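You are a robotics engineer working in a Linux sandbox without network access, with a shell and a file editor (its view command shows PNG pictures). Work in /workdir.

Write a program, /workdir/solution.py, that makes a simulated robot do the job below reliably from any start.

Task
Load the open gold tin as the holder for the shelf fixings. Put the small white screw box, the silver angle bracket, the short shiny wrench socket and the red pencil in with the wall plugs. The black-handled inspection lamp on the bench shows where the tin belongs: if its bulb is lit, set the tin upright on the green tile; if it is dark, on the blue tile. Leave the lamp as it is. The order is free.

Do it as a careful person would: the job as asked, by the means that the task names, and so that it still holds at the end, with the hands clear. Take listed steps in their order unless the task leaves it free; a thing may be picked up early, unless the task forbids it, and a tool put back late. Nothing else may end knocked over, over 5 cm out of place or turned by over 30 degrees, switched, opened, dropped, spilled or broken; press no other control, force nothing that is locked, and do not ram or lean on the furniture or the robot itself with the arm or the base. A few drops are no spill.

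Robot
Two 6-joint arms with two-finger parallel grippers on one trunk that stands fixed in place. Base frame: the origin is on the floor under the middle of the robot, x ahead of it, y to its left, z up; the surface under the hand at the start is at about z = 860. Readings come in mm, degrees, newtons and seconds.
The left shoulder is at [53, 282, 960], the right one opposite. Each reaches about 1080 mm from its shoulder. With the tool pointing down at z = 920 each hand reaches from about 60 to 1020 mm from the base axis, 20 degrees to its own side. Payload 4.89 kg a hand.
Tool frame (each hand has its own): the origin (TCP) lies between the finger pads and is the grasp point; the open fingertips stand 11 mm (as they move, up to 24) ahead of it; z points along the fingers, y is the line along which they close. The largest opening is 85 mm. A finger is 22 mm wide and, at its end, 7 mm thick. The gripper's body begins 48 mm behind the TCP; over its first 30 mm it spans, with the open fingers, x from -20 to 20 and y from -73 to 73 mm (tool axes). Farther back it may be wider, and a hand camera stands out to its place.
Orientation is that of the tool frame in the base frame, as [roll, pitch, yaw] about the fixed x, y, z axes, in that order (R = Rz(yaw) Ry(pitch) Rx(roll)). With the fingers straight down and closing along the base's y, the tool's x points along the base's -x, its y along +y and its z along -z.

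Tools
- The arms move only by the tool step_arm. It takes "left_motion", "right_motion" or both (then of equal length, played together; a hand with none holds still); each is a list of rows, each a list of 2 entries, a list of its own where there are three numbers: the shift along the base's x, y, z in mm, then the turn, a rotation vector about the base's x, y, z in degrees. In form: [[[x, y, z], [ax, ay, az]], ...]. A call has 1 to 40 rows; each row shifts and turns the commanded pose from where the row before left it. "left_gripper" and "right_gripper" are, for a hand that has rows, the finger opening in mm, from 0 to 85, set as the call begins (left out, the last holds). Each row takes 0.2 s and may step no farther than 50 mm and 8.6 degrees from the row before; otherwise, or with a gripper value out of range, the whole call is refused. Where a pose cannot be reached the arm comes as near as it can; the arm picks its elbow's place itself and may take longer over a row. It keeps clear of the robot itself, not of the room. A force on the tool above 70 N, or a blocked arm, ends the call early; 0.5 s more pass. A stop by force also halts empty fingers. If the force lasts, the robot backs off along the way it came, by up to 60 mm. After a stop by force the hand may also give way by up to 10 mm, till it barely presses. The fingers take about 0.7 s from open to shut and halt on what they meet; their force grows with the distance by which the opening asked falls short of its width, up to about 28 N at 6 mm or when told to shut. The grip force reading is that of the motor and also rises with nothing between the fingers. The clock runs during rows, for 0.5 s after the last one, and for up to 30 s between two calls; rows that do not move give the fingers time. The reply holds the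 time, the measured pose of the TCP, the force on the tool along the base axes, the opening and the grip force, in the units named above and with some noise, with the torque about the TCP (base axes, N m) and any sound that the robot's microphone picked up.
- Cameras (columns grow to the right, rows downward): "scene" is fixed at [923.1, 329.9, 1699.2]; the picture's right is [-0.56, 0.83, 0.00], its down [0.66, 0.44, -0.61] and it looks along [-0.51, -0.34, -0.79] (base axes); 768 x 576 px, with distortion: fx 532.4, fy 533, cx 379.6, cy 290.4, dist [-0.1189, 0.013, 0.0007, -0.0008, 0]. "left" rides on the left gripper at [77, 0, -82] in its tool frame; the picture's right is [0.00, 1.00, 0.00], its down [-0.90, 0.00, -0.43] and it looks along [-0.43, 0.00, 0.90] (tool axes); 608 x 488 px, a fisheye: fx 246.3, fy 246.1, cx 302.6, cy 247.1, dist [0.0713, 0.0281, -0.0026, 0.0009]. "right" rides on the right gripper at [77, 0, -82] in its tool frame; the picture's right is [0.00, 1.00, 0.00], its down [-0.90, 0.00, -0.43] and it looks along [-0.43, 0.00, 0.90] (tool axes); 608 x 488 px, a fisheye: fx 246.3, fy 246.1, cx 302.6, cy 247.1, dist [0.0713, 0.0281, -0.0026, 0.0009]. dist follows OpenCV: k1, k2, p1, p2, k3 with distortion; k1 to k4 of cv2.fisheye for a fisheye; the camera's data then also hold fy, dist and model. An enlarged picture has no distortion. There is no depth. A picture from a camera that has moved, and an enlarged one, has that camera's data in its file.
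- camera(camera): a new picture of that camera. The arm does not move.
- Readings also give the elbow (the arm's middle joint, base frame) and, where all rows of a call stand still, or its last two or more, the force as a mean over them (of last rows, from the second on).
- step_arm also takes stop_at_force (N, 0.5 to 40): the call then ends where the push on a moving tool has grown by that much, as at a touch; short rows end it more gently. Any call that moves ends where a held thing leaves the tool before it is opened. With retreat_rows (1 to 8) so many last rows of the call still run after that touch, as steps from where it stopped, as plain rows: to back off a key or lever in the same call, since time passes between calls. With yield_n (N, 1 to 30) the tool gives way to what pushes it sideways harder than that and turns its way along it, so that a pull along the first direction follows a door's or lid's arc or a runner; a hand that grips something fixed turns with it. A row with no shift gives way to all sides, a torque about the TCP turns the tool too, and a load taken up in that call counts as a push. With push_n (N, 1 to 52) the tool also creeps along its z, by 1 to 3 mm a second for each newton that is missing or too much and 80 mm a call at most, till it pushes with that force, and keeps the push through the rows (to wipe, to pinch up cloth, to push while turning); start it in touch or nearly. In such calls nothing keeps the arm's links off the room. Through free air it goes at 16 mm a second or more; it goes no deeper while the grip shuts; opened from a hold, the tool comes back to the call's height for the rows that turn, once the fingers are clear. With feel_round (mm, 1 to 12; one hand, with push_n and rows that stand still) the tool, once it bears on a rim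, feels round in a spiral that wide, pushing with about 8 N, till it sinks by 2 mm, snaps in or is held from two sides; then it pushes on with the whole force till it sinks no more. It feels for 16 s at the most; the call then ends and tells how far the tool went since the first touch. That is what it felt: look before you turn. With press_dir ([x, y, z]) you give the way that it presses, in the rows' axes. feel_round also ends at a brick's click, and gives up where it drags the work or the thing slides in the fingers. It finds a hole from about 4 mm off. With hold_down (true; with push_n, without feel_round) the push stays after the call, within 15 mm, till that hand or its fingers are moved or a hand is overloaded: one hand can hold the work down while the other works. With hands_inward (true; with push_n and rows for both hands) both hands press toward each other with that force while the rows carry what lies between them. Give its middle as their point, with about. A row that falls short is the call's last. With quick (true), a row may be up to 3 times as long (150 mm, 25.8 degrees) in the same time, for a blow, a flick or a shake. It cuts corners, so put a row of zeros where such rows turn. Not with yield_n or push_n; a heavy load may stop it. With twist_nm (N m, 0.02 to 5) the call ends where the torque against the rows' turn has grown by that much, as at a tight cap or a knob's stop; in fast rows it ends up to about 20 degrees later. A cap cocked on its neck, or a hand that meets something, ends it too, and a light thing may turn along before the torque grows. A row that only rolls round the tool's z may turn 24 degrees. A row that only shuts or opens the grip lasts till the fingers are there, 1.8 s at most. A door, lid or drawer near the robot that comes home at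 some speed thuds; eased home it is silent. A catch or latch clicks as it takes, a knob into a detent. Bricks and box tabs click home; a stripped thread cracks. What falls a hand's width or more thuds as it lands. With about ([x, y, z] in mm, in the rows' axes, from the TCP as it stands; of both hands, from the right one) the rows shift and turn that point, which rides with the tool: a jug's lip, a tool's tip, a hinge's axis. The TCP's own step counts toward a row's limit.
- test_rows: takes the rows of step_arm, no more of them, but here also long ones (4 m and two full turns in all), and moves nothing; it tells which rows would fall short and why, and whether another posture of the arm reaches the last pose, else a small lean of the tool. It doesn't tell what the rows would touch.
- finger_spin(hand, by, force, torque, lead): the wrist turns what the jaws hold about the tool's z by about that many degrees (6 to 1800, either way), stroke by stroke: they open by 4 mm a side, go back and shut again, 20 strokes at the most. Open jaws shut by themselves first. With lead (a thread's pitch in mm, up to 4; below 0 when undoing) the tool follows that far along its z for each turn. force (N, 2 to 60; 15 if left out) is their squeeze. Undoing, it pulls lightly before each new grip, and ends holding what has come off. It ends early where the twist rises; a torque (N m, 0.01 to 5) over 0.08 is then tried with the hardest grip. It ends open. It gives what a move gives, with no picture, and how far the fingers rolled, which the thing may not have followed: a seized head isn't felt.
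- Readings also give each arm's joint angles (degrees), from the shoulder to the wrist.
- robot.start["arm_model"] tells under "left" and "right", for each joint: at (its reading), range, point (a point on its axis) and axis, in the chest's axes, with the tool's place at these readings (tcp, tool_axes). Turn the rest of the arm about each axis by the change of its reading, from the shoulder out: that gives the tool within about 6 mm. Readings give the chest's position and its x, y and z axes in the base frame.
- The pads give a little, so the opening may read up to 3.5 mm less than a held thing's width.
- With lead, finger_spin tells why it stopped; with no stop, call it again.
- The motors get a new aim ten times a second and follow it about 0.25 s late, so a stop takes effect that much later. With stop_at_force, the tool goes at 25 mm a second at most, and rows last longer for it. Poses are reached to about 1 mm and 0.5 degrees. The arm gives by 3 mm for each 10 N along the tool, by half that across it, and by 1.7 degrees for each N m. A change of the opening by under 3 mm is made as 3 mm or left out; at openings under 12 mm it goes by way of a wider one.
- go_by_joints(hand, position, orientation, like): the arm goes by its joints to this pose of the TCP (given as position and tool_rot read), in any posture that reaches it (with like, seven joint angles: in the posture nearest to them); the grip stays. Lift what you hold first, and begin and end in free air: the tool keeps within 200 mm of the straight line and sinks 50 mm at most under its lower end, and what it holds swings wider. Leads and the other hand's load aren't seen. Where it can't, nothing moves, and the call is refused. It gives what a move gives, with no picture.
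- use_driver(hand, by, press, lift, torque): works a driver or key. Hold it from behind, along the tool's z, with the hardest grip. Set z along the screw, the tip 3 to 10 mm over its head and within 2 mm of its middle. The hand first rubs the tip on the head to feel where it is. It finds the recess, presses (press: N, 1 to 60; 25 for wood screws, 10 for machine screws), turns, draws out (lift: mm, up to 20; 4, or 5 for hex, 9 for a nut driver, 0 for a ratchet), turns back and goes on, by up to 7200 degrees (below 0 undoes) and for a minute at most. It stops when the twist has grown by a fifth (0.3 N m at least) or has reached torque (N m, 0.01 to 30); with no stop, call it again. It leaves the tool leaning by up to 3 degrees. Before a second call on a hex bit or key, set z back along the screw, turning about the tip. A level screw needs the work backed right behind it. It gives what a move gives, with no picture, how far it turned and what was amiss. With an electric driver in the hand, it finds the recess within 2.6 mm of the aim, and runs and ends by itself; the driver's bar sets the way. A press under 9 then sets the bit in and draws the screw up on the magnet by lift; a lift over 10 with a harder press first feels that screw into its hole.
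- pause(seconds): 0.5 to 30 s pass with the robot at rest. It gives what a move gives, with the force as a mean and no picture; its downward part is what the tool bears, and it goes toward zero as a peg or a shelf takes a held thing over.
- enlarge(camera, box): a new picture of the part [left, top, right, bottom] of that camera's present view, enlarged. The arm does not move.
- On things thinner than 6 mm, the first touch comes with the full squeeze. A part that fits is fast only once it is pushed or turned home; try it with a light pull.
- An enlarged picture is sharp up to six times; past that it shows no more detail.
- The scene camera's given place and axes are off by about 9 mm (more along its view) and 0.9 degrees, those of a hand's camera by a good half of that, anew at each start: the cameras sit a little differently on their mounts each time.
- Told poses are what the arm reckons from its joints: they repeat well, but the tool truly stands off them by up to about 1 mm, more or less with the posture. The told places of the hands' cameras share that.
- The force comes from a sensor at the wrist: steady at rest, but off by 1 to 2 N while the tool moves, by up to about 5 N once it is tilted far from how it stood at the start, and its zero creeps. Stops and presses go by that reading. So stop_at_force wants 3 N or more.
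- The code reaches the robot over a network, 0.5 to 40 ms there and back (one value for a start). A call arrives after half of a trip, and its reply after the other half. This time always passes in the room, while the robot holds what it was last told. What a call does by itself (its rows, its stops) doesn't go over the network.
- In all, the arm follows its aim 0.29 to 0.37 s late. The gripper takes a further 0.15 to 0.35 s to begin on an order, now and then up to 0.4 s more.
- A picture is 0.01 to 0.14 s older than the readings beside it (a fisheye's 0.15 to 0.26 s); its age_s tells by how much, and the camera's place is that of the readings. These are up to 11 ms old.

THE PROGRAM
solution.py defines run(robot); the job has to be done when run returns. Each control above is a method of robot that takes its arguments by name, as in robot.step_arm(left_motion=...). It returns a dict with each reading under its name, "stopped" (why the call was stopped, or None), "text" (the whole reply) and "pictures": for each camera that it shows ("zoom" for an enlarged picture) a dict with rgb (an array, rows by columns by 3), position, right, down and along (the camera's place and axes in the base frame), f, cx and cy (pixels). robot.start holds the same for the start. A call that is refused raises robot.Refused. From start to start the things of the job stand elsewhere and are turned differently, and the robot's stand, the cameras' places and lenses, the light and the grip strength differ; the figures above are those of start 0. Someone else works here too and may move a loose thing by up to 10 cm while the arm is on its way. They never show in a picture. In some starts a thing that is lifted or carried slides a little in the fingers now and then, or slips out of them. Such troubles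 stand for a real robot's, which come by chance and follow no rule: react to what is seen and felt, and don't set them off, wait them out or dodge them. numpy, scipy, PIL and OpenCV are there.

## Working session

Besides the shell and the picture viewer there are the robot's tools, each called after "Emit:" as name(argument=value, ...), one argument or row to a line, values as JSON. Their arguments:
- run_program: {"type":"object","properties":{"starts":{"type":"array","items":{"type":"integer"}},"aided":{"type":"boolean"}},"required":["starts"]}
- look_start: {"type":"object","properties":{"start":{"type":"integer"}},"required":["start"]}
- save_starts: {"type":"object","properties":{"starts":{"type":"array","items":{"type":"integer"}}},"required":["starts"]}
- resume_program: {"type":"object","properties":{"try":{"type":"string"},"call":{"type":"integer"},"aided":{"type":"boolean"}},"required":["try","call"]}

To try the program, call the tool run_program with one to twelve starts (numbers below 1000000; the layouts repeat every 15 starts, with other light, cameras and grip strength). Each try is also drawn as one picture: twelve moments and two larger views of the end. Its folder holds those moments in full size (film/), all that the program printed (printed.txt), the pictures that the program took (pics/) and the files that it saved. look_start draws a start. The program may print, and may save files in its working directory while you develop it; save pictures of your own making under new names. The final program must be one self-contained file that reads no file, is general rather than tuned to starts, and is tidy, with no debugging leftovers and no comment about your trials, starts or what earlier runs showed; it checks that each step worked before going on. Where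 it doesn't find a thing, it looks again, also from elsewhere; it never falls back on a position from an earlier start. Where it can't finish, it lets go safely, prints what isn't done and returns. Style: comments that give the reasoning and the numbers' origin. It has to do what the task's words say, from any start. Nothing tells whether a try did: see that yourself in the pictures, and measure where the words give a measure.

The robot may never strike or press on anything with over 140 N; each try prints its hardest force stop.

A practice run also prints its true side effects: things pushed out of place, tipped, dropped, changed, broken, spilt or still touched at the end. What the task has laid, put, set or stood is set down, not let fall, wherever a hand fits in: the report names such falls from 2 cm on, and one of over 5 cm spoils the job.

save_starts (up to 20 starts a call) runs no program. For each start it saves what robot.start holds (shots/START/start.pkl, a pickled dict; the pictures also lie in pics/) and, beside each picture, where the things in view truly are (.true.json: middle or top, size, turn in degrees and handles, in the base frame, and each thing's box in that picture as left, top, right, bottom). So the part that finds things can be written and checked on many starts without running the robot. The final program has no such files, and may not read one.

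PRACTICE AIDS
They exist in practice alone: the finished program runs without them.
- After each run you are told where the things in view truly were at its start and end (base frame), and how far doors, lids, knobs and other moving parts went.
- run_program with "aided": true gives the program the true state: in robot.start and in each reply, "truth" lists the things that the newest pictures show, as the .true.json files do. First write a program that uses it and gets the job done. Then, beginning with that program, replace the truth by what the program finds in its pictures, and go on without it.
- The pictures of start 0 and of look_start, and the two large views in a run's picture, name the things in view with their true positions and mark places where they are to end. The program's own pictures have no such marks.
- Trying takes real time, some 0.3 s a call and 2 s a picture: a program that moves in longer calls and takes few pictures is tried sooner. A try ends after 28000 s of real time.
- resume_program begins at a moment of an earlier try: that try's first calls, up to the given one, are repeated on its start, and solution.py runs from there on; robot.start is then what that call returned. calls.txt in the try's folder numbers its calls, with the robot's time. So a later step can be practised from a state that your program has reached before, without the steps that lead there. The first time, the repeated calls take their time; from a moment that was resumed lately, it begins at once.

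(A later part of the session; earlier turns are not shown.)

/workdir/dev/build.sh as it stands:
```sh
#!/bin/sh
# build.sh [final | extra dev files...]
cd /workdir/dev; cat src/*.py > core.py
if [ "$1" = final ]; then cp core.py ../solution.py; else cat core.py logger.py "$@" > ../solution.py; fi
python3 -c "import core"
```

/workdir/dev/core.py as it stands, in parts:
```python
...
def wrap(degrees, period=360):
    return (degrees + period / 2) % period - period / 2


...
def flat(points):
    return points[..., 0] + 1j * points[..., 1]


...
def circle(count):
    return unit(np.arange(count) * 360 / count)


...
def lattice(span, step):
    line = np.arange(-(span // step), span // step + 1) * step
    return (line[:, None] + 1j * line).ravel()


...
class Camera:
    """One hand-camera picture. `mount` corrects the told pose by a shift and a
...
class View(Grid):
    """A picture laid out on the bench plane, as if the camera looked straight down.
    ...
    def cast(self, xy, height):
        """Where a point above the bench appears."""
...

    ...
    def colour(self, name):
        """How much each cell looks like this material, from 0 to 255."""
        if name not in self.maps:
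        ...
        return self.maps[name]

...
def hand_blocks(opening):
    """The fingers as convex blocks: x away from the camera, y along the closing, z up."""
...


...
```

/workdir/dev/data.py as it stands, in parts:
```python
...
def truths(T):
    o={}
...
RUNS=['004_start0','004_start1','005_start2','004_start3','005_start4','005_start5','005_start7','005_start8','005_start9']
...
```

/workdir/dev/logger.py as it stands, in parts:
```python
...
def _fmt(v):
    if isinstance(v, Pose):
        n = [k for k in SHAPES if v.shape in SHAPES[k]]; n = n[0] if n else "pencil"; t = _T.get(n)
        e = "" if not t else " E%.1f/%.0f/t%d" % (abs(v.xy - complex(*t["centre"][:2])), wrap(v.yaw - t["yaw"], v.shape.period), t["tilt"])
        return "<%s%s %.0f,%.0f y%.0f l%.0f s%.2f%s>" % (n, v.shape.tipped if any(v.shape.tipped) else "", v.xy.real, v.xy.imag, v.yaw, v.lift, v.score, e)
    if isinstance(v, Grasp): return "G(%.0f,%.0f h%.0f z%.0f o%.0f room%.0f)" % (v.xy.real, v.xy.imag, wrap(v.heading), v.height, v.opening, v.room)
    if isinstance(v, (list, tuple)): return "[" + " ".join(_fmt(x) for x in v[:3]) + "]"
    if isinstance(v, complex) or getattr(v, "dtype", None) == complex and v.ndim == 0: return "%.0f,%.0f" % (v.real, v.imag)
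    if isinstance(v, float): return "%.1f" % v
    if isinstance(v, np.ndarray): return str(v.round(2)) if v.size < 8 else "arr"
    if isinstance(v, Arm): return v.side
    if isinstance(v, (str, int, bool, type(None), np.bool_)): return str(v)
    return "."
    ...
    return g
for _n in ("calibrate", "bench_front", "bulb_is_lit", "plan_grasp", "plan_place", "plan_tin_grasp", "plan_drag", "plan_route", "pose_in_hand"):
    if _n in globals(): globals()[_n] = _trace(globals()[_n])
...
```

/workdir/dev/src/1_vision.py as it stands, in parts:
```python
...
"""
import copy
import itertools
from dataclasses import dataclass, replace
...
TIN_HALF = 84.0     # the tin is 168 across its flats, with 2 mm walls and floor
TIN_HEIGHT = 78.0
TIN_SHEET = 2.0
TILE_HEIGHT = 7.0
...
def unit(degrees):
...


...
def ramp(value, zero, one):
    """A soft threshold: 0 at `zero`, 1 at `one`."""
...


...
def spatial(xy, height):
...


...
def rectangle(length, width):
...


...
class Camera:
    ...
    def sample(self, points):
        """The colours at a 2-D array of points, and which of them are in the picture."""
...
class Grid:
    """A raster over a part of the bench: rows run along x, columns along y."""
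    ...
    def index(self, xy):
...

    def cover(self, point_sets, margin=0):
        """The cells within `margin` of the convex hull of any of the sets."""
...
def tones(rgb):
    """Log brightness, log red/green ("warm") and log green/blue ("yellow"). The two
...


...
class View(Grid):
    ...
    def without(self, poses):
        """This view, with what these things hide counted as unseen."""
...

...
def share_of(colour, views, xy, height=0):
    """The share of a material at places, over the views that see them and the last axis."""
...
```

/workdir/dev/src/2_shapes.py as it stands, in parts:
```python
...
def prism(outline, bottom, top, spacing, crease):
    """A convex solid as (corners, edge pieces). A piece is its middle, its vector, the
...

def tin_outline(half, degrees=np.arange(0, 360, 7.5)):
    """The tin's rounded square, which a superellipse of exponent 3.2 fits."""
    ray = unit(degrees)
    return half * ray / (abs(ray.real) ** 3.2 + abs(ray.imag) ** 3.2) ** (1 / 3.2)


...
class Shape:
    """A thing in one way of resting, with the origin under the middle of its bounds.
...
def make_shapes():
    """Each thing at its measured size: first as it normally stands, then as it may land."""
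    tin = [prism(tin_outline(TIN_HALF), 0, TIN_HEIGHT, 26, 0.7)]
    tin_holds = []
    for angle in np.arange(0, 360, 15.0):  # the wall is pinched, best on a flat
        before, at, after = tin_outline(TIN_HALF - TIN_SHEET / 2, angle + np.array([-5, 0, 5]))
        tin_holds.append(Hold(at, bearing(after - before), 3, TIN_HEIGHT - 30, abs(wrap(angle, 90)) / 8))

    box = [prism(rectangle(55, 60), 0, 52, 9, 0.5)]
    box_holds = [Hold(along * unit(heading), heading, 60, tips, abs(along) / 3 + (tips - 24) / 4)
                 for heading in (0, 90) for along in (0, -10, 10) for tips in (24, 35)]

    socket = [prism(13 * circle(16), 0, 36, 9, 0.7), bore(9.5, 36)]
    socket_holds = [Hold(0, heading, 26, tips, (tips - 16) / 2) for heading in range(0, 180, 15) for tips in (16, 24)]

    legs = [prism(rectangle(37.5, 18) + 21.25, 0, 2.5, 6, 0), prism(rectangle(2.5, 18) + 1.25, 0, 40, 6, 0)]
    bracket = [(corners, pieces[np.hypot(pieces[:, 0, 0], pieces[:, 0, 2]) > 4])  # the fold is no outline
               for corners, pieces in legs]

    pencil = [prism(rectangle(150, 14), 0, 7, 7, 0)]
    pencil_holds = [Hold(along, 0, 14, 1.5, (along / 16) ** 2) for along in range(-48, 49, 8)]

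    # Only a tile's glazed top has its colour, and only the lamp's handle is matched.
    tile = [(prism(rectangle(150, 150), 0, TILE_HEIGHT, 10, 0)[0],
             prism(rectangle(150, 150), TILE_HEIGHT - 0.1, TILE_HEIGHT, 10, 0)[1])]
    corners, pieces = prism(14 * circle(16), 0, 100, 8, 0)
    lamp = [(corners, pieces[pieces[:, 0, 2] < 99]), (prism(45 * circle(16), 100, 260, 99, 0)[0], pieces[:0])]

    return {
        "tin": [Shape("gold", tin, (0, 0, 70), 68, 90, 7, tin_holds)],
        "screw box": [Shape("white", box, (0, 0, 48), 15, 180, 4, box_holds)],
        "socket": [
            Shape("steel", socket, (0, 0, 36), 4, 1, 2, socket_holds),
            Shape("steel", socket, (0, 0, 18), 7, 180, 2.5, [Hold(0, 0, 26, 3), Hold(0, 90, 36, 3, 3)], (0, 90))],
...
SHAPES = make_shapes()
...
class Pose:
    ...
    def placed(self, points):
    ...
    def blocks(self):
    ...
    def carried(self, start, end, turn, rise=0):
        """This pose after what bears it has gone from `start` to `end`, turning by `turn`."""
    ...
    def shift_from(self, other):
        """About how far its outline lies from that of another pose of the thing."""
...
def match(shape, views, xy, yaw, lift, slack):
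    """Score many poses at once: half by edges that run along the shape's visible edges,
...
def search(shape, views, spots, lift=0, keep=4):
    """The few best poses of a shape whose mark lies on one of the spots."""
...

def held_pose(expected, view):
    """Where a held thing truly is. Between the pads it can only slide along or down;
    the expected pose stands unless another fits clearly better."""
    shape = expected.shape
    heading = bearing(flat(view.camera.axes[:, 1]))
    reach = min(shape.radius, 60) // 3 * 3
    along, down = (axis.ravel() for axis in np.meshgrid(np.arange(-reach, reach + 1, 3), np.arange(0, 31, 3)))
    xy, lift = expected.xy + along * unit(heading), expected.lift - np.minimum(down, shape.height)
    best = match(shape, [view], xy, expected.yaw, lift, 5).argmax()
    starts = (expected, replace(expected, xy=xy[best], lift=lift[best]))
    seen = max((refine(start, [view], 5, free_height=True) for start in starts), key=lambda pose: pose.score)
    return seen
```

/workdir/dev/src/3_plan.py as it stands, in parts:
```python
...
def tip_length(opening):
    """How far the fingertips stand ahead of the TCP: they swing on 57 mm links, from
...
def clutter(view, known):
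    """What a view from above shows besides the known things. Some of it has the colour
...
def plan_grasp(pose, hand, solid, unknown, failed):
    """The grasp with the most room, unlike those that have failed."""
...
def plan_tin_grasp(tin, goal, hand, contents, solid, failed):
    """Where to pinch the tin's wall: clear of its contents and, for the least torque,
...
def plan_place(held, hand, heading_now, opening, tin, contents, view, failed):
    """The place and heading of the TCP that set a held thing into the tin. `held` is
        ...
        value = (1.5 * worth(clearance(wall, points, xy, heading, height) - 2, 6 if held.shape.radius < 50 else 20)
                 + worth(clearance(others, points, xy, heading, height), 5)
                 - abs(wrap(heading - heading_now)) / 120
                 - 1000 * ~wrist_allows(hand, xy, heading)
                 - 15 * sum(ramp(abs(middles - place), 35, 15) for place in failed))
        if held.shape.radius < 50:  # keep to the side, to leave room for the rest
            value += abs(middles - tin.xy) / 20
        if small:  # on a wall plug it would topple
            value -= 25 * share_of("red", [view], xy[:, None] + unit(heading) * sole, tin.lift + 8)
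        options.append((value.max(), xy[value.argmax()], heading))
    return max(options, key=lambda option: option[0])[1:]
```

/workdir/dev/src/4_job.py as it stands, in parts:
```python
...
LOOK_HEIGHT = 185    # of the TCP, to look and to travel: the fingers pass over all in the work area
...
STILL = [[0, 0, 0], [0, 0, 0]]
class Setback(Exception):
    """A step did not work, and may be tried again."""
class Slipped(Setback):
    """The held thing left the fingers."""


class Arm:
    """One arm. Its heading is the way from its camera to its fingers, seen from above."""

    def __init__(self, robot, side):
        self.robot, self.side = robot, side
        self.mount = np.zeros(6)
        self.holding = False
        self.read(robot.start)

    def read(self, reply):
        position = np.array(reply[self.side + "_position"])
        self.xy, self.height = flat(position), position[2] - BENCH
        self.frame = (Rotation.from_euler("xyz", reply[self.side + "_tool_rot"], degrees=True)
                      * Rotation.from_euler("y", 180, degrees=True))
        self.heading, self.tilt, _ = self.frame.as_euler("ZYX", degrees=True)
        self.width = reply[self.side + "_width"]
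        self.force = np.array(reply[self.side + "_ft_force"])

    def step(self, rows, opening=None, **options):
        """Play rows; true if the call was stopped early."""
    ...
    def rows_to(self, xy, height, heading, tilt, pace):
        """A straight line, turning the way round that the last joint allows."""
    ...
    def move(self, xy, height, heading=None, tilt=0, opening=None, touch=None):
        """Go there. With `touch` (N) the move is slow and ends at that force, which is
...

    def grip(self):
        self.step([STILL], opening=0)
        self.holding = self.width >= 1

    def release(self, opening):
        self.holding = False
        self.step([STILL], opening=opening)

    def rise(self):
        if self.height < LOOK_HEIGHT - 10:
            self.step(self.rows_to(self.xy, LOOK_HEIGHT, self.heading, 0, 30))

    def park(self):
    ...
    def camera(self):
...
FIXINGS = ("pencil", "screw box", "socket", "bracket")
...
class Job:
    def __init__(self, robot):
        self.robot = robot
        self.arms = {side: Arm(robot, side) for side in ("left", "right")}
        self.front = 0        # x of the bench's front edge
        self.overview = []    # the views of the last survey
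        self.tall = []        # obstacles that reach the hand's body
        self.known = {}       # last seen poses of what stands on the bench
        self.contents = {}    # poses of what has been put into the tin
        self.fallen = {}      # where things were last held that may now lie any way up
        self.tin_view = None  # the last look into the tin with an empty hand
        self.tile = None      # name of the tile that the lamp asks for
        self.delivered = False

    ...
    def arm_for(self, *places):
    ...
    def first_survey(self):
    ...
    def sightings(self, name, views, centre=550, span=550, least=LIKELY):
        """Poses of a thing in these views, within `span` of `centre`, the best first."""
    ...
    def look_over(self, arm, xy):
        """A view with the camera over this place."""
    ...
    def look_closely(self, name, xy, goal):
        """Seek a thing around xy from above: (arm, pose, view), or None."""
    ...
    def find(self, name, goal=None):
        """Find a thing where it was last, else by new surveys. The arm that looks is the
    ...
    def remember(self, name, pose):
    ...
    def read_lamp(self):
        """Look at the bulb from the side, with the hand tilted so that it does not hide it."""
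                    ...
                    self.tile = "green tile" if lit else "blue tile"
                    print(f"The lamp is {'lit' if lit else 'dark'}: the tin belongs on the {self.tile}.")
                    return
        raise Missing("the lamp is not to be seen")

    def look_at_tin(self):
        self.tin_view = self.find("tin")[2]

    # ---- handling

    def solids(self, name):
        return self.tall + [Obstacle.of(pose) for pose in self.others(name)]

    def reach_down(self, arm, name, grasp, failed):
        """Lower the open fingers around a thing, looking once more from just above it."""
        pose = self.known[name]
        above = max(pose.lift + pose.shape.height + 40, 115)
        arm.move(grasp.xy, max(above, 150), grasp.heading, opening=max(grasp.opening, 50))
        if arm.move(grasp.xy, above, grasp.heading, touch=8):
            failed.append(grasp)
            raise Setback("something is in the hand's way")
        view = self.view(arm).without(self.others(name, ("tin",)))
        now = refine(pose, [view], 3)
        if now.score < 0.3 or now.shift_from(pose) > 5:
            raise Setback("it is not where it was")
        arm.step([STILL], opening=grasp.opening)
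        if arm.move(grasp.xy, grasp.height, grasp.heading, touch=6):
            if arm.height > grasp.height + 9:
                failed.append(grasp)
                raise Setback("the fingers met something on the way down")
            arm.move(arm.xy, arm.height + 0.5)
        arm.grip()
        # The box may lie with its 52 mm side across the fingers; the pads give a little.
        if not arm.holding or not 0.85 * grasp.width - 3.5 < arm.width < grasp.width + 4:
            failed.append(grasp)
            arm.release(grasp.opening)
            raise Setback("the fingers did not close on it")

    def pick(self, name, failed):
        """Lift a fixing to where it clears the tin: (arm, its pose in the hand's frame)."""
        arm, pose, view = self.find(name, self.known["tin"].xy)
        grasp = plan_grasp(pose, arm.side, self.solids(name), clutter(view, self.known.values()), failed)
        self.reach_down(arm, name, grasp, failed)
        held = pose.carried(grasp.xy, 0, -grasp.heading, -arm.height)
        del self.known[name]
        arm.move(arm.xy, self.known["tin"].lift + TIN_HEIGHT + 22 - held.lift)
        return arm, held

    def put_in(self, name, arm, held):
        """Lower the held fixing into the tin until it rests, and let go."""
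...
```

```bash
cd /workdir/dev; cat > t11.py <<'E'
from lg import *
from data import load as oload, RUNS, truths
def mk(l,mount,front):
    tag,c,p,T,st=l
    R=Rotation.from_euler('xyz',st[c+'_tool_rot'],degrees=True).as_matrix()@np.diag([-1,1,-1])
    return View(Camera(p,mount),[b@R.T+st[c+'_position']-[0,0,860] for b in hand_blocks(st[c+'_width'])],front)
ims=[]
for run in (RUNS[0],RUNS[1],RUNS[6]):
    O,M=oload(run)
    l=[l for l in O if l[0]=='held_tin'][-1]
    t=truths(l[3])['tin']; s=SHAPES['tin'][0]; p=Pose(s,complex(*t['centre'][:2]),t['yaw'],t['centre'][2]-860-s.height/2)
    v=mk(l,M[l[1]],150); print(t['centre'],l[4][l[1]+'_position'],t['tilt'])
    for im in (v.rgb.copy(), np.dstack([v.colour('gold')]*3)):
        im[~v.seen]//=3; im=cv2.resize(im,(740,740)); k=740/v.size[0]
        P=p.placed(s.points); c=(v.cast(flat(P),P[:,2])-v.origin)/v.cell*k
        for u in c: cv2.circle(im,(int(u.imag),int(u.real)),2,(0,255,255),-1)
        ims.append(im)
m=np.vstack([np.hstack(ims[0::2]),np.hstack(ims[1::2])]); cv2.imwrite('m0.png',cv2.resize(m,None,fx=.7,fy=.7,interpolation=cv2.INTER_AREA)[...,::-1])
E
python3 t11.py
```

```text
[536.0, 29.0, 927.0] [526.1, -52.6, 959.7] 1
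[493.0, 52.0, 927.0] [510.7, -26.6, 959.9] 1
[452.0, -175.0, 928.0] [429.6, -253.8, 960.0] 1
```

View /workdir/dev/m0.png

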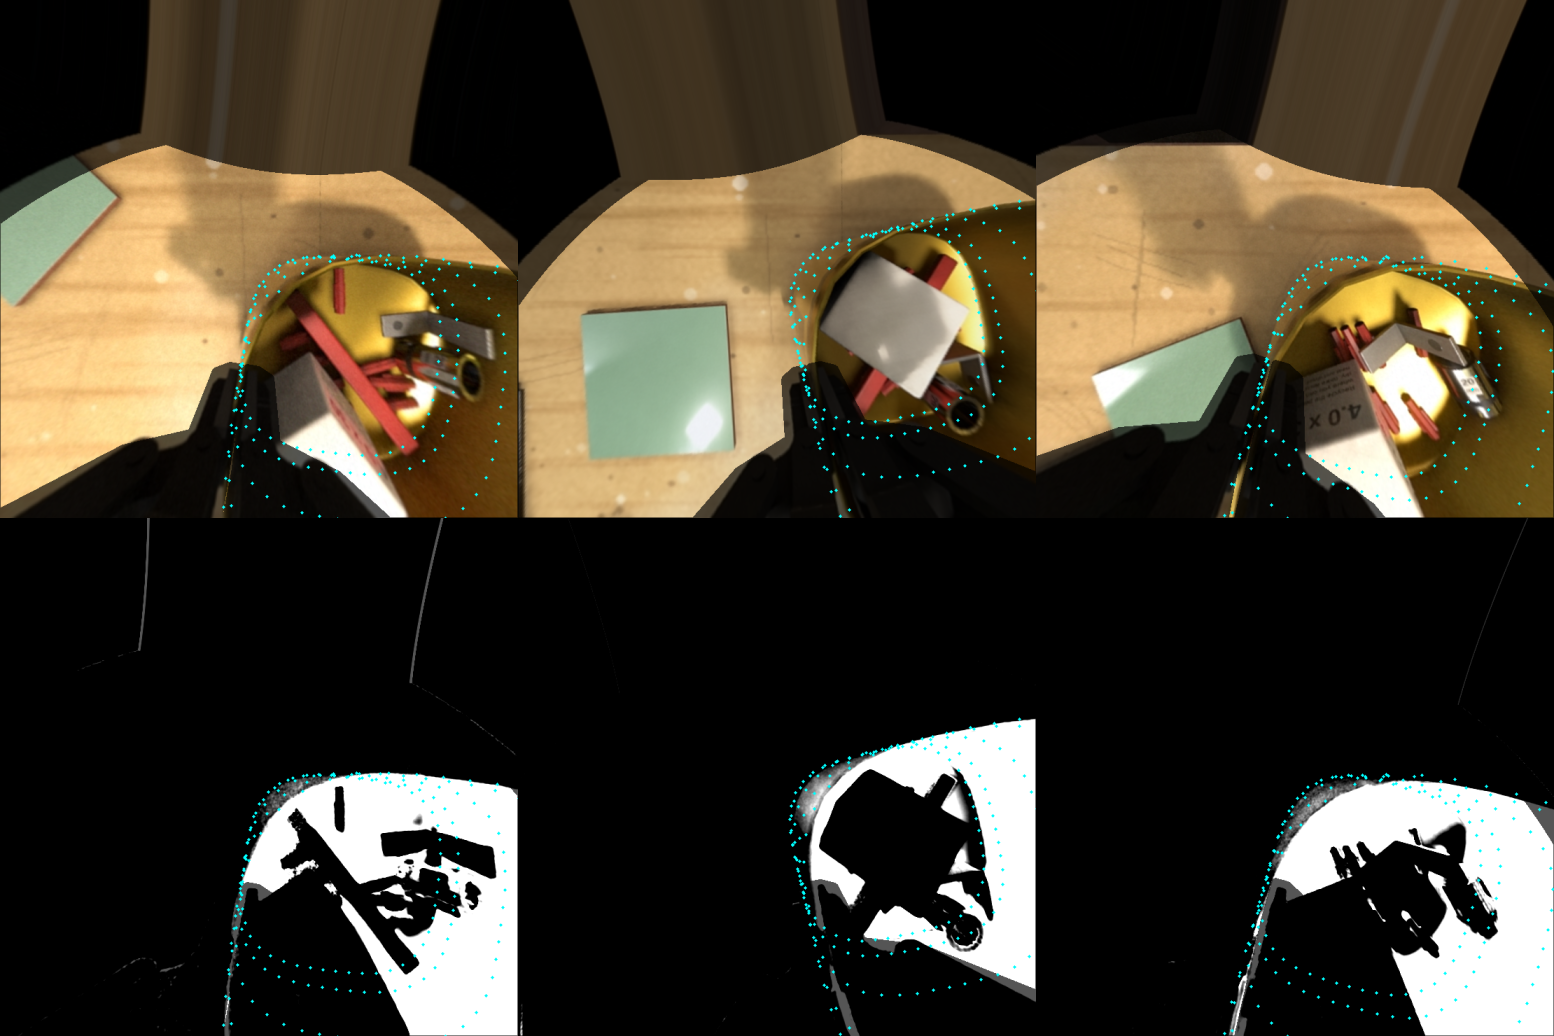

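```bash
cd /workdir/dev; cat > t12.py <<'E'
from lg import *
from data import load as oload, RUNS, truths
def mk(l,mount,front):
    tag,c,p,T,st=l
    R=Rotation.from_euler('xyz',st[c+'_tool_rot'],degrees=True).as_matrix()@np.diag([-1,1,-1])
    return View(Camera(p,mount),[b@R.T+st[c+'_position']-[0,0,860] for b in hand_blocks(st[c+'_width'])],front)
A=SHAPES['tin'][0]
B=Shape("gold",[(prism(tin_outline(84),0,78,26,0)[0],prism(tin_outline(84),77.9,78,8,0)[1])],(0,0,70),68,90,7)
for run in RUNS:
    O,M=oload(run); out=[]
    S=[l for l in O if l[0]=='survey']
    for tag,ls in [('sv',S)]+[(t[:6],[l for l in O if l[0]==t][:1]) for t in ('look_tin','pre_tin','over_box','over_socket','end')]:
        if not ls: continue
        t=truths(ls[-1][3])['tin']; V=[mk(l,M[l[1]],150) for l in ls]; xy=complex(*t['centre'][:2]); o=tag
        for s in (A,B):
            F=search(s,V,xy+lattice(120,10.5),lift=t['centre'][2]-899,keep=2)
            if not F: o+=' none'; continue
            p=max(F,key=lambda p:p.score); o+=' %.2f/%.0f/%.0f'%(p.score,abs(p.xy-xy),wrap(p.yaw-t['yaw'],90))
        out.append(o)
    print(run[-1],' | '.join(out))
E
python3 t12.py
```

```text
0 sv 0.59/2/-0 0.67/2/1 | look_t 0.89/0/-0 0.86/0/0 | pre_ti 0.67/1/-1 0.73/0/-0 | over_b 0.63/1/1 0.61/0/0 | over_s 0.54/2/-8 0.65/1/1 | end 0.79/1/0 0.86/1/0
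1 sv 0.69/1/0 0.71/1/-1 | look_t 0.85/3/1 0.81/3/-1 | pre_ti 0.62/2/6 0.69/2/-1 | over_b 0.40/11/23 0.60/1/-1 | over_s 0.80/1/0 0.80/1/-1 | end 0.67/2/2 0.73/2/-1
2 sv 0.60/1/0 0.64/2/-1 | look_t 0.81/0/2 0.80/1/0 | pre_ti 0.61/2/8 0.67/1/-0 | over_b 0.72/0/1 0.70/1/1 | over_s 0.83/1/-0 0.80/1/-1 | end 0.72/1/1 0.79/1/2
3 sv 0.67/0/0 0.70/0/1 | look_t 0.89/0/-0 0.87/0/0 | pre_ti 0.65/2/3 0.69/2/0 | over_b 0.90/0/1 0.89/0/2 | over_s 0.77/1/1 0.75/1/1 | end 0.76/1/0 0.84/1/0
4 sv 0.66/1/-0 0.66/1/0 | look_t 0.82/1/-1 0.77/1/-2 | pre_ti 0.63/2/-1 0.73/2/0 | over_b 0.52/9/-12 0.67/1/0 | over_s 0.76/1/-0 0.75/1/-0 | end 0.65/1/1 0.72/0/1
5 sv 0.62/1/-1 0.60/2/2 | look_t 0.62/3/-2 0.62/1/2 | pre_ti 0.52/5/2 0.57/0/-0 | over_b 0.54/3/1 0.55/2/2 | over_s 0.82/1/-3 0.79/2/-1 | end 0.63/2/2 0.68/1/1
7 sv 0.71/2/1 0.70/1/-1 | look_t 0.83/1/0 0.83/1/-1 | pre_ti 0.64/0/1 0.71/1/1 | over_b 0.70/1/-1 0.67/1/-2 | over_s 0.55/13/12 0.74/0/-0 | end 0.68/1/-0 0.74/1/-1
8 sv 0.60/1/-1 0.64/1/-1 | look_t 0.83/2/-1 0.77/2/-1 | pre_ti 0.59/1/1 0.70/1/-2 | over_b 0.76/1/-0 0.74/1/-0 | over_s 0.70/2/1 0.77/1/-0 | end 0.69/2/1 0.74/1/-1
9 sv 0.67/1/1 0.68/1/1 | look_t 0.89/0/-1 0.87/1/0 | pre_ti 0.66/1/-0 0.72/1/-1 | over_b 0.76/2/1 0.74/2/1 | over_s 0.64/3/1 0.75/2/0 | end 0.76/1/0 0.79/1/-1
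```

```bash
cd /workdir/dev; python3 - <<'E'
p='src/2_shapes.py'; s=open(p).read()
s=s[:s.index('\ndef held_pose')]
s=s.replace('''def tin_outline(''','''def top_face(outline, height):
    """A solid of which only the outline of its top is matched."""
    return prism(outline, 0, height, 10, 0)[0], prism(outline, height - 0.1, height, 10, 0)[1]


def tin_outline(''')
s=s.replace('''    tin = [prism(tin_outline(TIN_HALF), 0, TIN_HEIGHT, 26, 0.7)]
''','''    tin = [top_face(tin_outline(TIN_HALF), TIN_HEIGHT)]  # its outside mirrors the bench
''')
s=s.replace('''    tile = [(prism(rectangle(150, 150), 0, TILE_HEIGHT, 10, 0)[0],
             prism(rectangle(150, 150), TILE_HEIGHT - 0.1, TILE_HEIGHT, 10, 0)[1])]
''','''    tile = [top_face(rectangle(150, 150), TILE_HEIGHT)]
''')
s+='''
def slide_in_hand(pose, view, heading):
    """How far a held thing lies along the pads from where it is expected."""
    slides = np.arange(-40, 41) * pose.shape.radius / 40
    scores = match(pose.shape, [view], pose.xy + slides * unit(heading), pose.yaw, pose.lift, 5)
    best = np.argmax(scores - abs(slides) / 1000)
    return slides[best] if scores[best] > 0.4 else 0


def covered_tile(tile, views):
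    """The pose of a tile of which only some corners may show: the square that covers most
    of its colour and least wood, and in doubt the one nearest to where it was."""
    grid = Grid(tile.xy + rectangle(460, 460), 2)
    places = grid.places()
    evidence = grid.cell ** 2 * (share_of(tile.shape.colour, views, places[..., None], TILE_HEIGHT)
                                 - share_of("wood", views, places[..., None], TILE_HEIGHT))
    fits = []
    for turn in range(-45, 45, 3):
        square = Grid(rectangle(216, 216), grid.cell).cover([unit(tile.yaw + turn) * flat(tile.shape.blocks[0])])
        area = cv2.filter2D(evidence, -1, square[:-1, :-1].astype(float)) - abs(places - tile.xy) - abs(turn)
        fits.append((area.max(), replace(tile, xy=places.flat[area.argmax()], yaw=tile.yaw + turn)))
    area, pose = max(fits, key=lambda fit: fit[0])
    return pose if area > 25 else None  # mm2; a corner that is in line with the tin's shows about 50


def newcomer(before, tin_before, after, tin_after):
    """The middle of the largest patch in the tin that differs between two views, if it is
    as large as the bracket seen edge on. Shifts of up to 2 mm are not counted."""
    grid = Grid(tin_outline(TIN_HALF), 1)
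    turns = unit(tin_before.yaw + np.array([0, wrap(tin_after.yaw - tin_before.yaw, 90)]))
    old, new = (tones(view.camera.sample(spatial(tin.xy + turn * grid.places(), tin.lift + 15))[0])
                for view, tin, turn in zip((before, after), (tin_before, tin_after), turns))
    inside = grid.cover([tin_outline(TIN_HALF)])
    changed, window = False, np.ones((5, 5))
    for was, now in zip(old[1:], new[1:]):  # not the brightness, which the arm's shadow changes
        now = now - np.median((now - was)[inside])
        changed = changed | (now > cv2.dilate(was, window) + 0.25) | (now < cv2.erode(was, window) - 0.25)
    _, _, stats, middles = cv2.connectedComponentsWithStats((changed & inside).astype(np.uint8))
    areas = stats[1:, cv2.CC_STAT_AREA]
    if areas.max(initial=0) < 80:
        return None
    column, row = middles[1 + areas.argmax()]
    return tin_after.xy + turns[1] * (grid.origin + complex(row, column))

'''
open(p,'w').write(s)

p='src/3_plan.py'; s=open(p).read()
s=s.replace('''            value -= 25 * share_of("red", [view], xy[:, None] + unit(heading) * sole, tin.lift + 8)
''','''            plugs = share_of("red", [view], xy[:, None] + unit(heading) * sole, tin.lift + 8)
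            value -= 10 * ramp(plugs, 0, 0.06) + 10 * plugs
''')
open(p,'w').write(s)
p='src/2_shapes.py'; s=open(p).read()
s=s.replace('''    for angle in np.arange(0, 360, 15.0):  # the wall is pinched, best on a flat
''','''    for angle in np.arange(0, 360, 45.0):  # pinched between a flat's middle and a corner, it swivels
''').replace("abs(wrap(angle, 90)) / 8))","angle % 90 / 6))")
open(p,'w').write(s)

p='src/4_job.py'; s=open(p).read()
s=s.replace('''    """The held thing left the fingers."""
''','''    """The held thing left the fingers."""


class Missing(Setback):
    """A thing was not found, though it was sought everywhere."""
''')
s=s.replace('''        self.force = np.array(reply[self.side + "_ft_force"])
''','')
s=s.replace('''        self.holding = False
        self.read(robot.start)
''','''        self.holding = None  # the grasp by which it took what it holds
        self.read(robot.start)
''').replace('''            self.holding = False
            raise Slipped''','''            self.holding = None
            raise Slipped''').replace('''    def grip(self):
        self.step([STILL], opening=0)
        self.holding = self.width >= 1

    def release(self, opening):
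        self.holding = False
        self.step([STILL], opening=opening)
''','''    def grip(self, grasp):
        """Shut the fingers; true if they hold something of the expected width."""
        self.step([STILL], opening=0)
        # The box may lie with its 52 mm side across the fingers; the pads give by up to 3.5.
        if max(0.85 * grasp.width - 3.5, 1) < self.width < grasp.width + 6:
            self.holding = grasp
            return True
        self.release(grasp.opening)
        return False

    def release(self, opening):
        self.holding = None
        self.step([STILL], opening=opening)

    def put_back(self):
        """Set what is held down where it was taken from, which is known to be free."""
        if self.holding:
            grasp = self.holding
            with contextlib.suppress(Setback):
                self.rise(grasp.height + 110 if abs(self.xy - grasp.xy) > 10 else 0)
                self.move(grasp.xy, self.height, grasp.heading)
            with contextlib.suppress(Setback):
                if self.holding:
                    self.move(self.xy, grasp.height - 1, touch=8)
            self.release(grasp.opening)
''').replace('''    def rise(self):
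        if self.height < LOOK_HEIGHT - 10:
            self.step(self.rows_to(self.xy, LOOK_HEIGHT, self.heading, 0, 30))
''','''    def rise(self, height=LOOK_HEIGHT):
        if self.height < height - 10:
            self.step(self.rows_to(self.xy, height, self.heading, 0, 30))
''')
s=s.replace('''        self.tin_view = None  # the last look into the tin with an empty hand
''','''        self.tin_view = None  # the last look into the tin
        self.last_check = ()  # the same, with an empty hand, and the tin's pose in it
''')
a=s.index('    def look_at_tin'); b=s.index('    # ---- handling')
s=s[:a]+'''    def look_into_tin(self):
        """Find the tin; tell where something new lies in it, if anything does."""
        _, tin, self.tin_view = self.find("tin")
        before, self.last_check = self.last_check, (self.tin_view, tin)
        return newcomer(*before, *self.last_check) if before else None

    def find_tile(self):
        """Find the tile. If the tin is on it, its corners show only from outside."""
        tile, tin = self.known.get(self.tile), self.known["tin"]
        if tile and abs(tile.xy - tin.xy) < 170:
            arm = self.arm_for(tile.xy)
            views = [self.look_over(arm, tin.xy + 110 * side) for side in unit(tile.yaw + 45) * circle(4)]
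            tin = self.find("tin")[1]
            tile = covered_tile(tile, [view.without([tin]) for view in views])
            if tile:
                self.known[self.tile] = tile
                return tile
        return self.find(self.tile, tin.xy)[1]

'''+s[b:]
s=s.replace('''        arm.grip()
        # The box may lie with its 52 mm side across the fingers; the pads give a little.
        if not arm.holding or not 0.85 * grasp.width - 3.5 < arm.width < grasp.width + 4:
            failed.append(grasp)
            arm.release(grasp.opening)
''','''        if not arm.grip(grasp):
            failed.append(grasp)
''')
s=s[:s.index('    def pick(self')]+'''    def put_in(self, arm, held):
        """Carry a fixing over the tin, lower it until it rests, and let go. `held` is its
        pose in the hand's frame; its pose in the tin is returned."""
        opening = max(arm.width + 8, 13)
        # High enough to clear the rim even if it has slid down to the fingertips.
        over = self.known["tin"].lift + TIN_HEIGHT + 8 + tip_length(arm.width) + max(held.shape.height, 20)
        arm.move(arm.xy, over)
        perches = []  # place and hand height wherever it came to rest too high
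        for _ in range(7):
            tin = self.known["tin"]
            xy, heading = plan_place(held, arm.side, arm.heading, opening, tin, self.contents, self.tin_view,
                                     [place for place, _ in perches])
            arm.move(xy, over, heading)
            view, thing = self.view(arm), held.carried(0, arm.xy, arm.heading, arm.height)
            seen = self.sightings("tin", [view.without([thing])], tin.xy, 150)
            if not seen:
                raise Setback("the tin is not where it was")
            self.remember("tin", seen[0])
            # Steel mirrors the tin and cannot be measured here, but it is small and has room.
            slide = 0 if held.shape.colour == "steel" else slide_in_hand(thing, view, heading)
            if seen[0].shift_from(tin) > 6 or abs(slide) > 5:
                self.tin_view, held = view.without([thing]), replace(held, xy=held.xy + slide)
                continue
            on_floor = tin.lift + TIN_SHEET - held.lift
            arm.move(xy + (seen[0].xy - tin.xy) / 2, on_floor - 1, heading, touch=4)
            # Wall plugs with the pencil on them are 18 mm high. Any higher, it is perched,
            # unless it rested just as high elsewhere: then it has slid down in the fingers.
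            rest = arm.height - on_floor
            if rest < 22 or rest < 48 and any(abs(height - arm.height) < 12 for _, height in perches):
                arm.release(opening)
                return held.carried(0, arm.xy, arm.heading, arm.height)
            perches.append((thing.xy, arm.height))
            arm.move(arm.xy, over)
        raise Setback("no free place was found in the tin")

    def load(self, name, failed):
        """Put one fixing into the tin and see that it is there."""
        if failed.tries > 1 or not self.last_check:
            self.look_into_tin()
        arm, pose, view = self.find(name, self.known["tin"].xy)
        grasp = plan_grasp(pose, arm.side, self.solids(name), clutter(view, self.known.values()), failed)
        self.reach_down(arm, name, grasp, failed)
        del self.known[name]
        self.fallen[name] = pose.xy
        try:
            laid = self.put_in(arm, pose.carried(grasp.xy, 0, -grasp.heading, -arm.height))
        except Slipped:
            print(f"{name}: it slipped out of the fingers.")
            laid = None
        left_at = self.fallen[name] = arm.xy
        was_at = self.known["tin"].xy
        new = self.look_into_tin()
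        tin = self.known["tin"]
        if new is None or min(abs(left_at - was_at), abs(left_at - tin.xy)) > 170:
            raise Setback("it is not in the tin")
        # A tin that was moved or knocked looks different even without it: see that it is not beside it.
        if (not laid or abs(tin.xy - was_at) > 10) and self.look_closely(name, left_at, tin.xy):
            raise Setback("it is beside the tin")
        self.contents[name] = laid if laid and abs(laid.xy - new) < 30 else replace(laid or pose, xy=new, lift=tin.lift + 13)

    def carry_tin(self, arm, grasp, tin, tile):
        """Carry the pinched tin over the tile and lower it until the tile bears it."""
        # It can slide 30 mm down the fingers before it falls, and must still clear the tile.
        height = grasp.height - tin.lift + 45
        arm.move(grasp.xy, height)
        way = tile.xy - tin.xy
        if abs(way) > 170:  # a last look at the tile before the tin hides it
            arm.move(grasp.xy + way * (1 - 170 / abs(way)), height)
            view = self.view(arm).without([tin.carried(grasp.xy, arm.xy, 0, rise) for rise in (10, 45)])
            seen = covered_tile(tile, [view])
            if seen and abs(seen.xy - tile.xy) > 12:
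                tile = self.known[self.tile] = seen
        arm.move(grasp.xy + tile.xy - tin.xy, height)
        # The loaded tin weighs 5.5 N: with 8 N more on the hand it stands flat.
        arm.move(arm.xy, grasp.height - tin.lift - 1, touch=8)
        arm.release(grasp.opening)

    def deliver(self, failed):
        """Set the tin on the middle of the tile and see that it is there."""
        if failed.tries > 1 or not self.last_check:
            self.look_into_tin()
        tile = self.find_tile()
        arm, tin, _ = self.find("tin", tile.xy)
        grasp = plan_tin_grasp(tin, tile.xy, arm.side, self.contents, self.solids("tin"), failed)
        self.reach_down(arm, "tin", grasp, failed)
        try:
            self.carry_tin(arm, grasp, tin, tile)
        finally:
            self.remember("tin", tin.carried(grasp.xy, arm.xy, 0))
        tile = self.find_tile()
        off = abs(tile.xy - self.known["tin"].xy)
        if off > 15:
            raise Setback(f"it stands {off:.0f} mm off the middle of the tile")
        self.delivered = True

    def attempt(self, name, action, tries):
        failed = Failed()
        for _ in range(tries):
            failed.tries += 1
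            try:
                return action(failed)
            except Setback as setback:
                print(f"{name}: {setback}.")
                for arm in self.arms.values():
                    arm.put_back()
                    arm.rise()
                if isinstance(setback, Missing):
                    return

    def do(self):
        self.first_survey()
        self.read_lamp()
        for name in FIXINGS:
            self.attempt(name, lambda failed: self.load(name, failed), 6)
        self.attempt("tin", self.deliver, 5)
        for arm in self.arms.values():
            arm.park()


class Failed(list):
    tries = 0


def run(robot):
    Job(robot).do()
'''
open(p,'w').write(s)
p='src/1_vision.py'; s=open(p).read()
s=s.replace('import copy\n','import contextlib\nimport copy\n'); open(p,'w').write(s)
p='logger.py'; s=open(p).read()
s=s.replace('"plan_drag", "plan_route", "pose_in_hand")','"newcomer", "covered_tile", "slide_in_hand")')
s=s.replace('''    if isinstance(v, (list, tuple)): return''','''    if isinstance(v, list) and v and isinstance(v[0], Pose): v = [p for i, p in enumerate(v) if all(p.shift_from(q) > 6 for q in v[:i])]
    if isinstance(v, (list, tuple)): return''')
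open(p,'w').write(s)
E
./build.sh
```

```text
(no output)
```

Emit:
run_program(
  starts=[3,4,7,9],
  aided=true,
)

```text
start 3: the program ran to its end; ended at 317 s after 172 calls; force stops 0; side effects: none; picture: runs/007_start3/film.png
truly, at the start (base frame, mm): screw box middle [636.0, 55.0, 886.0], turned -4.0 degrees; toffee tin middle [394.0, 31.0, 899.0], turned -166.0 degrees; angle bracket middle [321.0, -360.0, 880.0], turned 161.0 degrees; 20 mm wrench socket middle [386.0, 247.0, 878.0], turned -28.0 degrees; carpenter's pencil middle [787.0, 115.0, 863.0], turned -58.0 degrees; wall tile middle [461.0, -320.0, 863.0], turned 8.0 degrees; wall plug middle [403.0, 73.0, 868.0], turned 132.0 degrees; wall plug middle [386.0, 58.0, 868.0], turned 132.0 degrees; wall plug middle [370.0, 43.0, 868.0], turned 132.0 degrees; wall plug middle [354.0, 28.0, 868.0], turned 132.0 degrees; wall plug middle [436.0, 36.0, 868.0], turned 132.0 degrees; wall plug middle [420.0, 21.0, 868.0], turned 132.0 degrees; wall plug middle [404.0, 6.0, 868.0], turned 132.0 degrees; wall plug middle [388.0, -9.0, 868.0], turned 132.0 degrees; inspection lamp middle [870.0, -240.0, 989.0], turned 180.0 degrees; small vinyl tile middle [666.0, -420.0, 867.0], turned -176.0 degrees
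truly, at the end (base frame, mm): screw box middle [486.0, -282.0, 903.0], turned -32.0 degrees; toffee tin middle [463.0, -320.0, 906.0], turned -166.0 degrees; angle bracket middle [459.0, -383.0, 886.0], turned -65.0 degrees; 20 mm wrench socket middle [421.0, -348.0, 889.0], turned 28.0 degrees; carpenter's pencil middle [464.0, -320.0, 882.0], turned -30.0 degrees; wall tile middle [461.0, -320.0, 863.0], turned 8.0 degrees; wall plug middle [445.0, -367.0, 875.0], turned 123.0 degrees; wall tile middle [440.0, 380.0, 863.0], turned 180.0 degrees; wall plug middle [473.0, -344.0, 875.0], turned 140.0 degrees; wall plug middle [423.0, -323.0, 875.0], turned 137.0 degrees; wall plug middle [439.0, -308.0, 875.0], turned 132.0 degrees; wall plug middle [455.0, -293.0, 875.0], turned 132.0 degrees; wall plug middle [504.0, -316.0, 875.0], turned 133.0 degrees; laser measure button middle [642.0, 490.0, 891.0], slid to -0.0 (shut 0.0, open 3.0); damp meter button middle [642.0, 390.0, 891.0], slid to -0.0 (shut 0.0, open 3.0); laser measure middle [650.0, 490.0, 874.0], turned -90.0 degrees
truly, parts that move: roller wheel turns from 0 (shut) to 360 (open) degrees: 0 at the start, 0 to 0 on the way, 0 at the end; stud finder button slides from 0 (shut) to 3 (open) mm: -0 at the start, -0 to -0 on the way, -0 at the end; board screw 3 slides from 0 (shut) to 20 (open) mm: 0 at the start, 0 to 0 on the way, 0 at the end; board screw 2 slides from 0 (shut) to 20 (open) mm: 0 at the start, 0 to 0 on the way, 0 at the end; board screw 4 slides from 0 (shut) to 20 (open) mm: 0 at the start, 0 to 0 on the way, 0 at the end; board screw 1 slides from 0 (shut) to 20 (open) mm: 0 at the start, 0 to 0 on the way, 0 at the end; damp meter button slides from 0 (shut) to 3 (open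) mm: -0 at the start, -0 to -0 on the way, -0 at the end; battery release catch turns from 0 (shut) to 12 (open) degrees: -0 at the start, -0 to -0 on the way, -0 at the end
The lamp is lit: the tin belongs on the green tile.
screw box: it is not where it was.
tin: the green tile is not to be seen.

start 4: the program ran to its end; ended at 219 s after 121 calls; force stops 0; side effects: none; picture: runs/007_start4/film.png
truly, at the start (base frame, mm): screw box middle [496.0, 266.0, 886.0], turned 165.0 degrees; toffee tin middle [473.0, 51.0, 899.0], turned 37.0 degrees; angle bracket middle [330.0, -43.0, 880.0], turned -96.0 degrees; 20 mm wrench socket middle [343.0, 215.0, 878.0], turned 53.0 degrees; carpenter's pencil middle [805.0, 267.0, 863.0], turned 76.0 degrees; wall tile middle [427.0, -200.0, 863.0], turned 3.0 degrees; stud finder button middle [642.0, 340.0, 891.0], slid to -0.0 (shut 0.0, open 3.0); stud finder middle [650.0, 340.0, 874.0], turned -90.0 degrees; levelling wedge middle [660.0, 195.0, 868.0], turned -180.0 degrees; wall plug middle [463.0, 90.0, 868.0], turned -25.0 degrees; wall tile middle [440.0, 430.0, 863.0], turned -180.0 degrees; wall plug middle [509.0, 69.0, 868.0], turned -25.0 degrees; damp meter button middle [642.0, 440.0, 891.0], slid to -0.0 (shut 0.0, open 3.0); wall plug middle [454.0, 70.0, 868.0], turned -25.0 degrees; wall plug middle [500.0, 49.0, 868.0], turned -25.0 degrees; wall plug middle [445.0, 50.0, 868.0], turned -25.0 degrees
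truly, at the end (base frame, mm): screw box middle [379.0, -192.0, 904.0], turned 169.0 degrees; toffee tin middle [426.0, -201.0, 906.0], turned 38.0 degrees; angle bracket middle [494.0, -198.0, 887.0], turned -38.0 degrees; 20 mm wrench socket middle [469.0, -164.0, 889.0], turned 106.0 degrees; carpenter's pencil middle [430.0, -194.0, 882.0], turned 81.0 degrees; wall tile middle [427.0, -200.0, 863.0], turned 3.0 degrees; wall tile middle [440.0, 430.0, 863.0], turned -180.0 degrees; damp meter button middle [642.0, 440.0, 891.0], slid to -0.0 (shut 0.0, open 3.0); roller wheel middle [585.0, -630.0, 881.0], turned to 0.0 degrees (shut 0.0, open 360.0); laser measure button middle [642.0, 540.0, 891.0], slid to -0.0 (shut 0.0, open 3.0); wall plug middle [435.0, -243.0, 875.0], turned -24.0 degrees; battery release catch middle [670.0, 680.0, 996.0], turned to -0.0 degrees (shut 0.0, open 12.0); damp meter middle [646.0, 440.0, 874.0], turned -90.0 degrees; wall plug middle [390.0, -223.0, 875.0], turned -24.0 degrees; laser measure middle [650.0, 540.0, 874.0], turned -90.0 degrees; wall plug middle [444.0, -222.0, 875.0], turned -24.0 degrees
truly, parts that move: stud finder button slides from 0 (shut) to 3 (open) mm: -0 at the start, -0 to -0 on the way, -0 at the end; damp meter button slides from 0 (shut) to 3 (open) mm: -0 at the start, -0 to -0 on the way, -0 at the end; roller wheel turns from 0 (shut) to 360 (open) degrees: 0 at the start, 0 to 0 on the way, 0 at the end; board screw 4 slides from 0 (shut) to 20 (open) mm: 0 at the start, 0 to 0 on the way, 0 at the end; board screw 3 slides from 0 (shut) to 20 (open) mm: 0 at the start, 0 to 0 on the way, 0 at the end; board screw 2 slides from 0 (shut) to 20 (open) mm: 0 at the start, 0 to 0 on the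 way, 0 at the end; board screw 1 slides from 0 (shut) to 20 (open) mm: 0 at the start, 0 to 0 on the way, 0 at the end; laser measure button slides from 0 (shut) to 3 (open) mm: -0 at the start, -0 to -0 on the way, -0 at the end
The lamp is lit: the tin belongs on the green tile.

start 7: the program ran to its end; ended at 403 s after 197 calls; force stops 0; side effects: none; picture: runs/007_start7/film.png
truly, at the start (base frame, mm): screw box middle [467.0, 273.0, 886.0], turned -31.0 degrees; toffee tin middle [330.0, 105.0, 899.0], turned -103.0 degrees; angle bracket middle [330.0, -158.0, 880.0], turned 140.0 degrees; 20 mm wrench socket middle [332.0, 295.0, 878.0], turned 81.0 degrees; carpenter's pencil middle [755.0, 172.0, 863.0], turned 102.0 degrees; wall tile middle [454.0, -172.0, 863.0], turned 179.0 degrees; stud finder button middle [592.0, 340.0, 891.0], slid to -0.0 (shut 0.0, open 3.0); wall plug middle [362.0, 81.0, 868.0], turned -165.0 degrees; damp meter button middle [592.0, 440.0, 891.0], slid to -0.0 (shut 0.0, open 3.0); stud finder middle [600.0, 340.0, 874.0], turned -90.0 degrees; wall tile middle [390.0, 430.0, 863.0], turned 180.0 degrees; wall plug middle [357.0, 102.0, 868.0], turned -165.0 degrees; wall plug middle [314.0, 68.0, 868.0], turned -165.0 degrees; damp meter middle [596.0, 440.0, 874.0], turned -90.0 degrees; wall plug middle [308.0, 89.0, 868.0], turned -165.0 degrees; wall plug middle [351.0, 124.0, 868.0], turned -165.0 degrees
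truly, at the end (base frame, mm): screw box middle [407.0, -169.0, 904.0], turned -12.0 degrees; toffee tin middle [453.0, -173.0, 906.0], turned -102.0 degrees; angle bracket middle [441.0, -116.0, 891.0], turned 169.0 degrees; 20 mm wrench socket middle [458.0, -223.0, 889.0], turned 117.0 degrees; carpenter's pencil middle [756.0, 172.0, 863.0], turned 102.0 degrees; wall tile middle [454.0, -172.0, 863.0], turned 179.0 degrees; wall tile middle [390.0, 430.0, 863.0], turned 180.0 degrees; damp meter button middle [592.0, 440.0, 891.0], slid to -0.0 (shut 0.0, open 3.0); laser measure button middle [592.0, 540.0, 891.0], slid to -0.0 (shut 0.0, open 3.0); battery release catch middle [620.0, 680.0, 996.0], turned to -0.0 degrees (shut 0.0, open 12.0); roller wheel middle [535.0, -630.0, 881.0], turned to 0.0 degrees (shut 0.0, open 360.0); damp meter middle [596.0, 440.0, 874.0], turned -90.0 degrees; laser measure middle [600.0, 540.0, 874.0], turned -90.0 degrees; stud finder button middle [592.0, 340.0, 891.0], slid to -0.0 (shut 0.0, open 3.0); battery pack middle [620.0, 720.0, 994.0], turned -90.0 degrees; small vinyl tile middle [616.0, -370.0, 867.0], turned -176.0 degrees
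truly, parts that move: stud finder button slides from 0 (shut) to 3 (open) mm: -0 at the start, -0 to -0 on the way, -0 at the end; damp meter button slides from 0 (shut) to 3 (open) mm: -0 at the start, -0 to -0 on the way, -0 at the end; roller wheel turns from 0 (shut) to 360 (open) degrees: 0 at the start, 0 to 0 on the way, 0 at the end; board screw 4 slides from 0 (shut) to 20 (open) mm: 0 at the start, 0 to 0 on the way, 0 at the end; board screw 3 slides from 0 (shut) to 20 (open) mm: 0 at the start, 0 to 0 on the way, 0 at the end; board screw 2 slides from 0 (shut) to 20 (open) mm: 0 at the start, 0 to 0 on the way, 0 at the end; board screw 1 slides from 0 (shut) to 20 (open) mm: 0 at the start, 0 to 0 on the way, 0 at the end; board screw 8 slides from 0 (shut) to 20 (open) mm: 20 at the start, 20 to 20 on the way, 20 at the end
The lamp is lit: the tin belongs on the green tile.
pencil: the fingers did not close on it.
pencil: the fingers did not close on it.
pencil: the fingers met something on the way down.
pencil: the fingers did not close on it.
pencil: the fingers did not close on it.
pencil: the fingers did not close on it.

start 9: the program ran to its end; ended at 226 s after 123 calls; force stops 0; side effects: none; picture: runs/007_start9/film.png
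truly, at the start (base frame, mm): screw box middle [431.0, 238.0, 886.0], turned 139.0 degrees; toffee tin middle [427.0, 28.0, 899.0], turned 81.0 degrees; angle bracket middle [499.0, -132.0, 880.0], turned -82.0 degrees; 20 mm wrench socket middle [524.0, 165.0, 878.0], turned -127.0 degrees; carpenter's pencil middle [634.0, 175.0, 863.0], turned -1.0 degrees; wall tile middle [394.0, -292.0, 863.0], turned 157.0 degrees; stud finder button middle [592.0, 290.0, 891.0], slid to -0.0 (shut 0.0, open 3.0); wall plug middle [415.0, -13.0, 868.0], turned 19.0 degrees; wall plug middle [462.0, 4.0, 868.0], turned 19.0 degrees; stud finder middle [600.0, 290.0, 874.0], turned -90.0 degrees; wall plug middle [408.0, 8.0, 868.0], turned 19.0 degrees; damp meter button middle [592.0, 390.0, 891.0], slid to -0.0 (shut 0.0, open 3.0); wall plug middle [455.0, 24.0, 868.0], turned 19.0 degrees; wall plug middle [400.0, 29.0, 868.0], turned 19.0 degrees; wall plug middle [447.0, 45.0, 868.0], turned 19.0 degrees; damp meter middle [596.0, 390.0, 874.0], turned -90.0 degrees
truly, at the end (base frame, mm): screw box middle [395.0, -248.0, 902.0], turned 84.0 degrees; toffee tin middle [395.0, -294.0, 906.0], turned 82.0 degrees; angle bracket middle [359.0, -333.0, 898.0], turned -115.0 degrees; 20 mm wrench socket middle [405.0, -344.0, 889.0], turned 176.0 degrees; carpenter's pencil middle [395.0, -296.0, 882.0], turned -8.0 degrees; wall tile middle [394.0, -292.0, 863.0], turned 157.0 degrees; wall tile middle [390.0, 380.0, 863.0], turned -180.0 degrees; battery release catch middle [620.0, 630.0, 996.0], turned to -0.0 degrees (shut 0.0, open 12.0); wall plug middle [383.0, -335.0, 875.0], turned 20.0 degrees; wall plug middle [430.0, -318.0, 875.0], turned 20.0 degrees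; laser measure button middle [592.0, 490.0, 891.0], slid to -0.0 (shut 0.0, open 3.0); wall plug middle [375.0, -314.0, 875.0], turned 20.0 degrees; battery pack middle [620.0, 670.0, 994.0], turned -90.0 degrees; wall plug middle [422.0, -297.0, 875.0], turned 20.0 degrees; damp meter button middle [592.0, 390.0, 891.0], slid to -0.0 (shut 0.0, open 3.0); wall plug middle [368.0, -294.0, 875.0], turned 20.0 degrees
truly, parts that move: stud finder button slides from 0 (shut) to 3 (open) mm: -0 at the start, -0 to -0 on the way, -0 at the end; damp meter button slides from 0 (shut) to 3 (open) mm: -0 at the start, -0 to -0 on the way, -0 at the end; roller wheel turns from 0 (shut) to 360 (open) degrees: 0 at the start, 0 to 0 on the way, 0 at the end; board screw 3 slides from 0 (shut) to 20 (open) mm: 0 at the start, 0 to 0 on the way, 0 at the end; board screw 4 slides from 0 (shut) to 20 (open) mm: 0 at the start, 0 to 0 on the way, 0 at the end; board screw 2 slides from 0 (shut) to 20 (open) mm: 0 at the start, 0 to 0 on the way, 0 at the end; board screw 1 slides from 0 (shut) to 20 (open) mm: 0 at the start, 0 to 0 on the way, 0 at the end; battery release catch turns from 0 (shut) to 12 (open) degrees: -0 at the start, -0 to -0 on the way, -0 at the end
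The lamp is lit: the tin belongs on the green tile.
```

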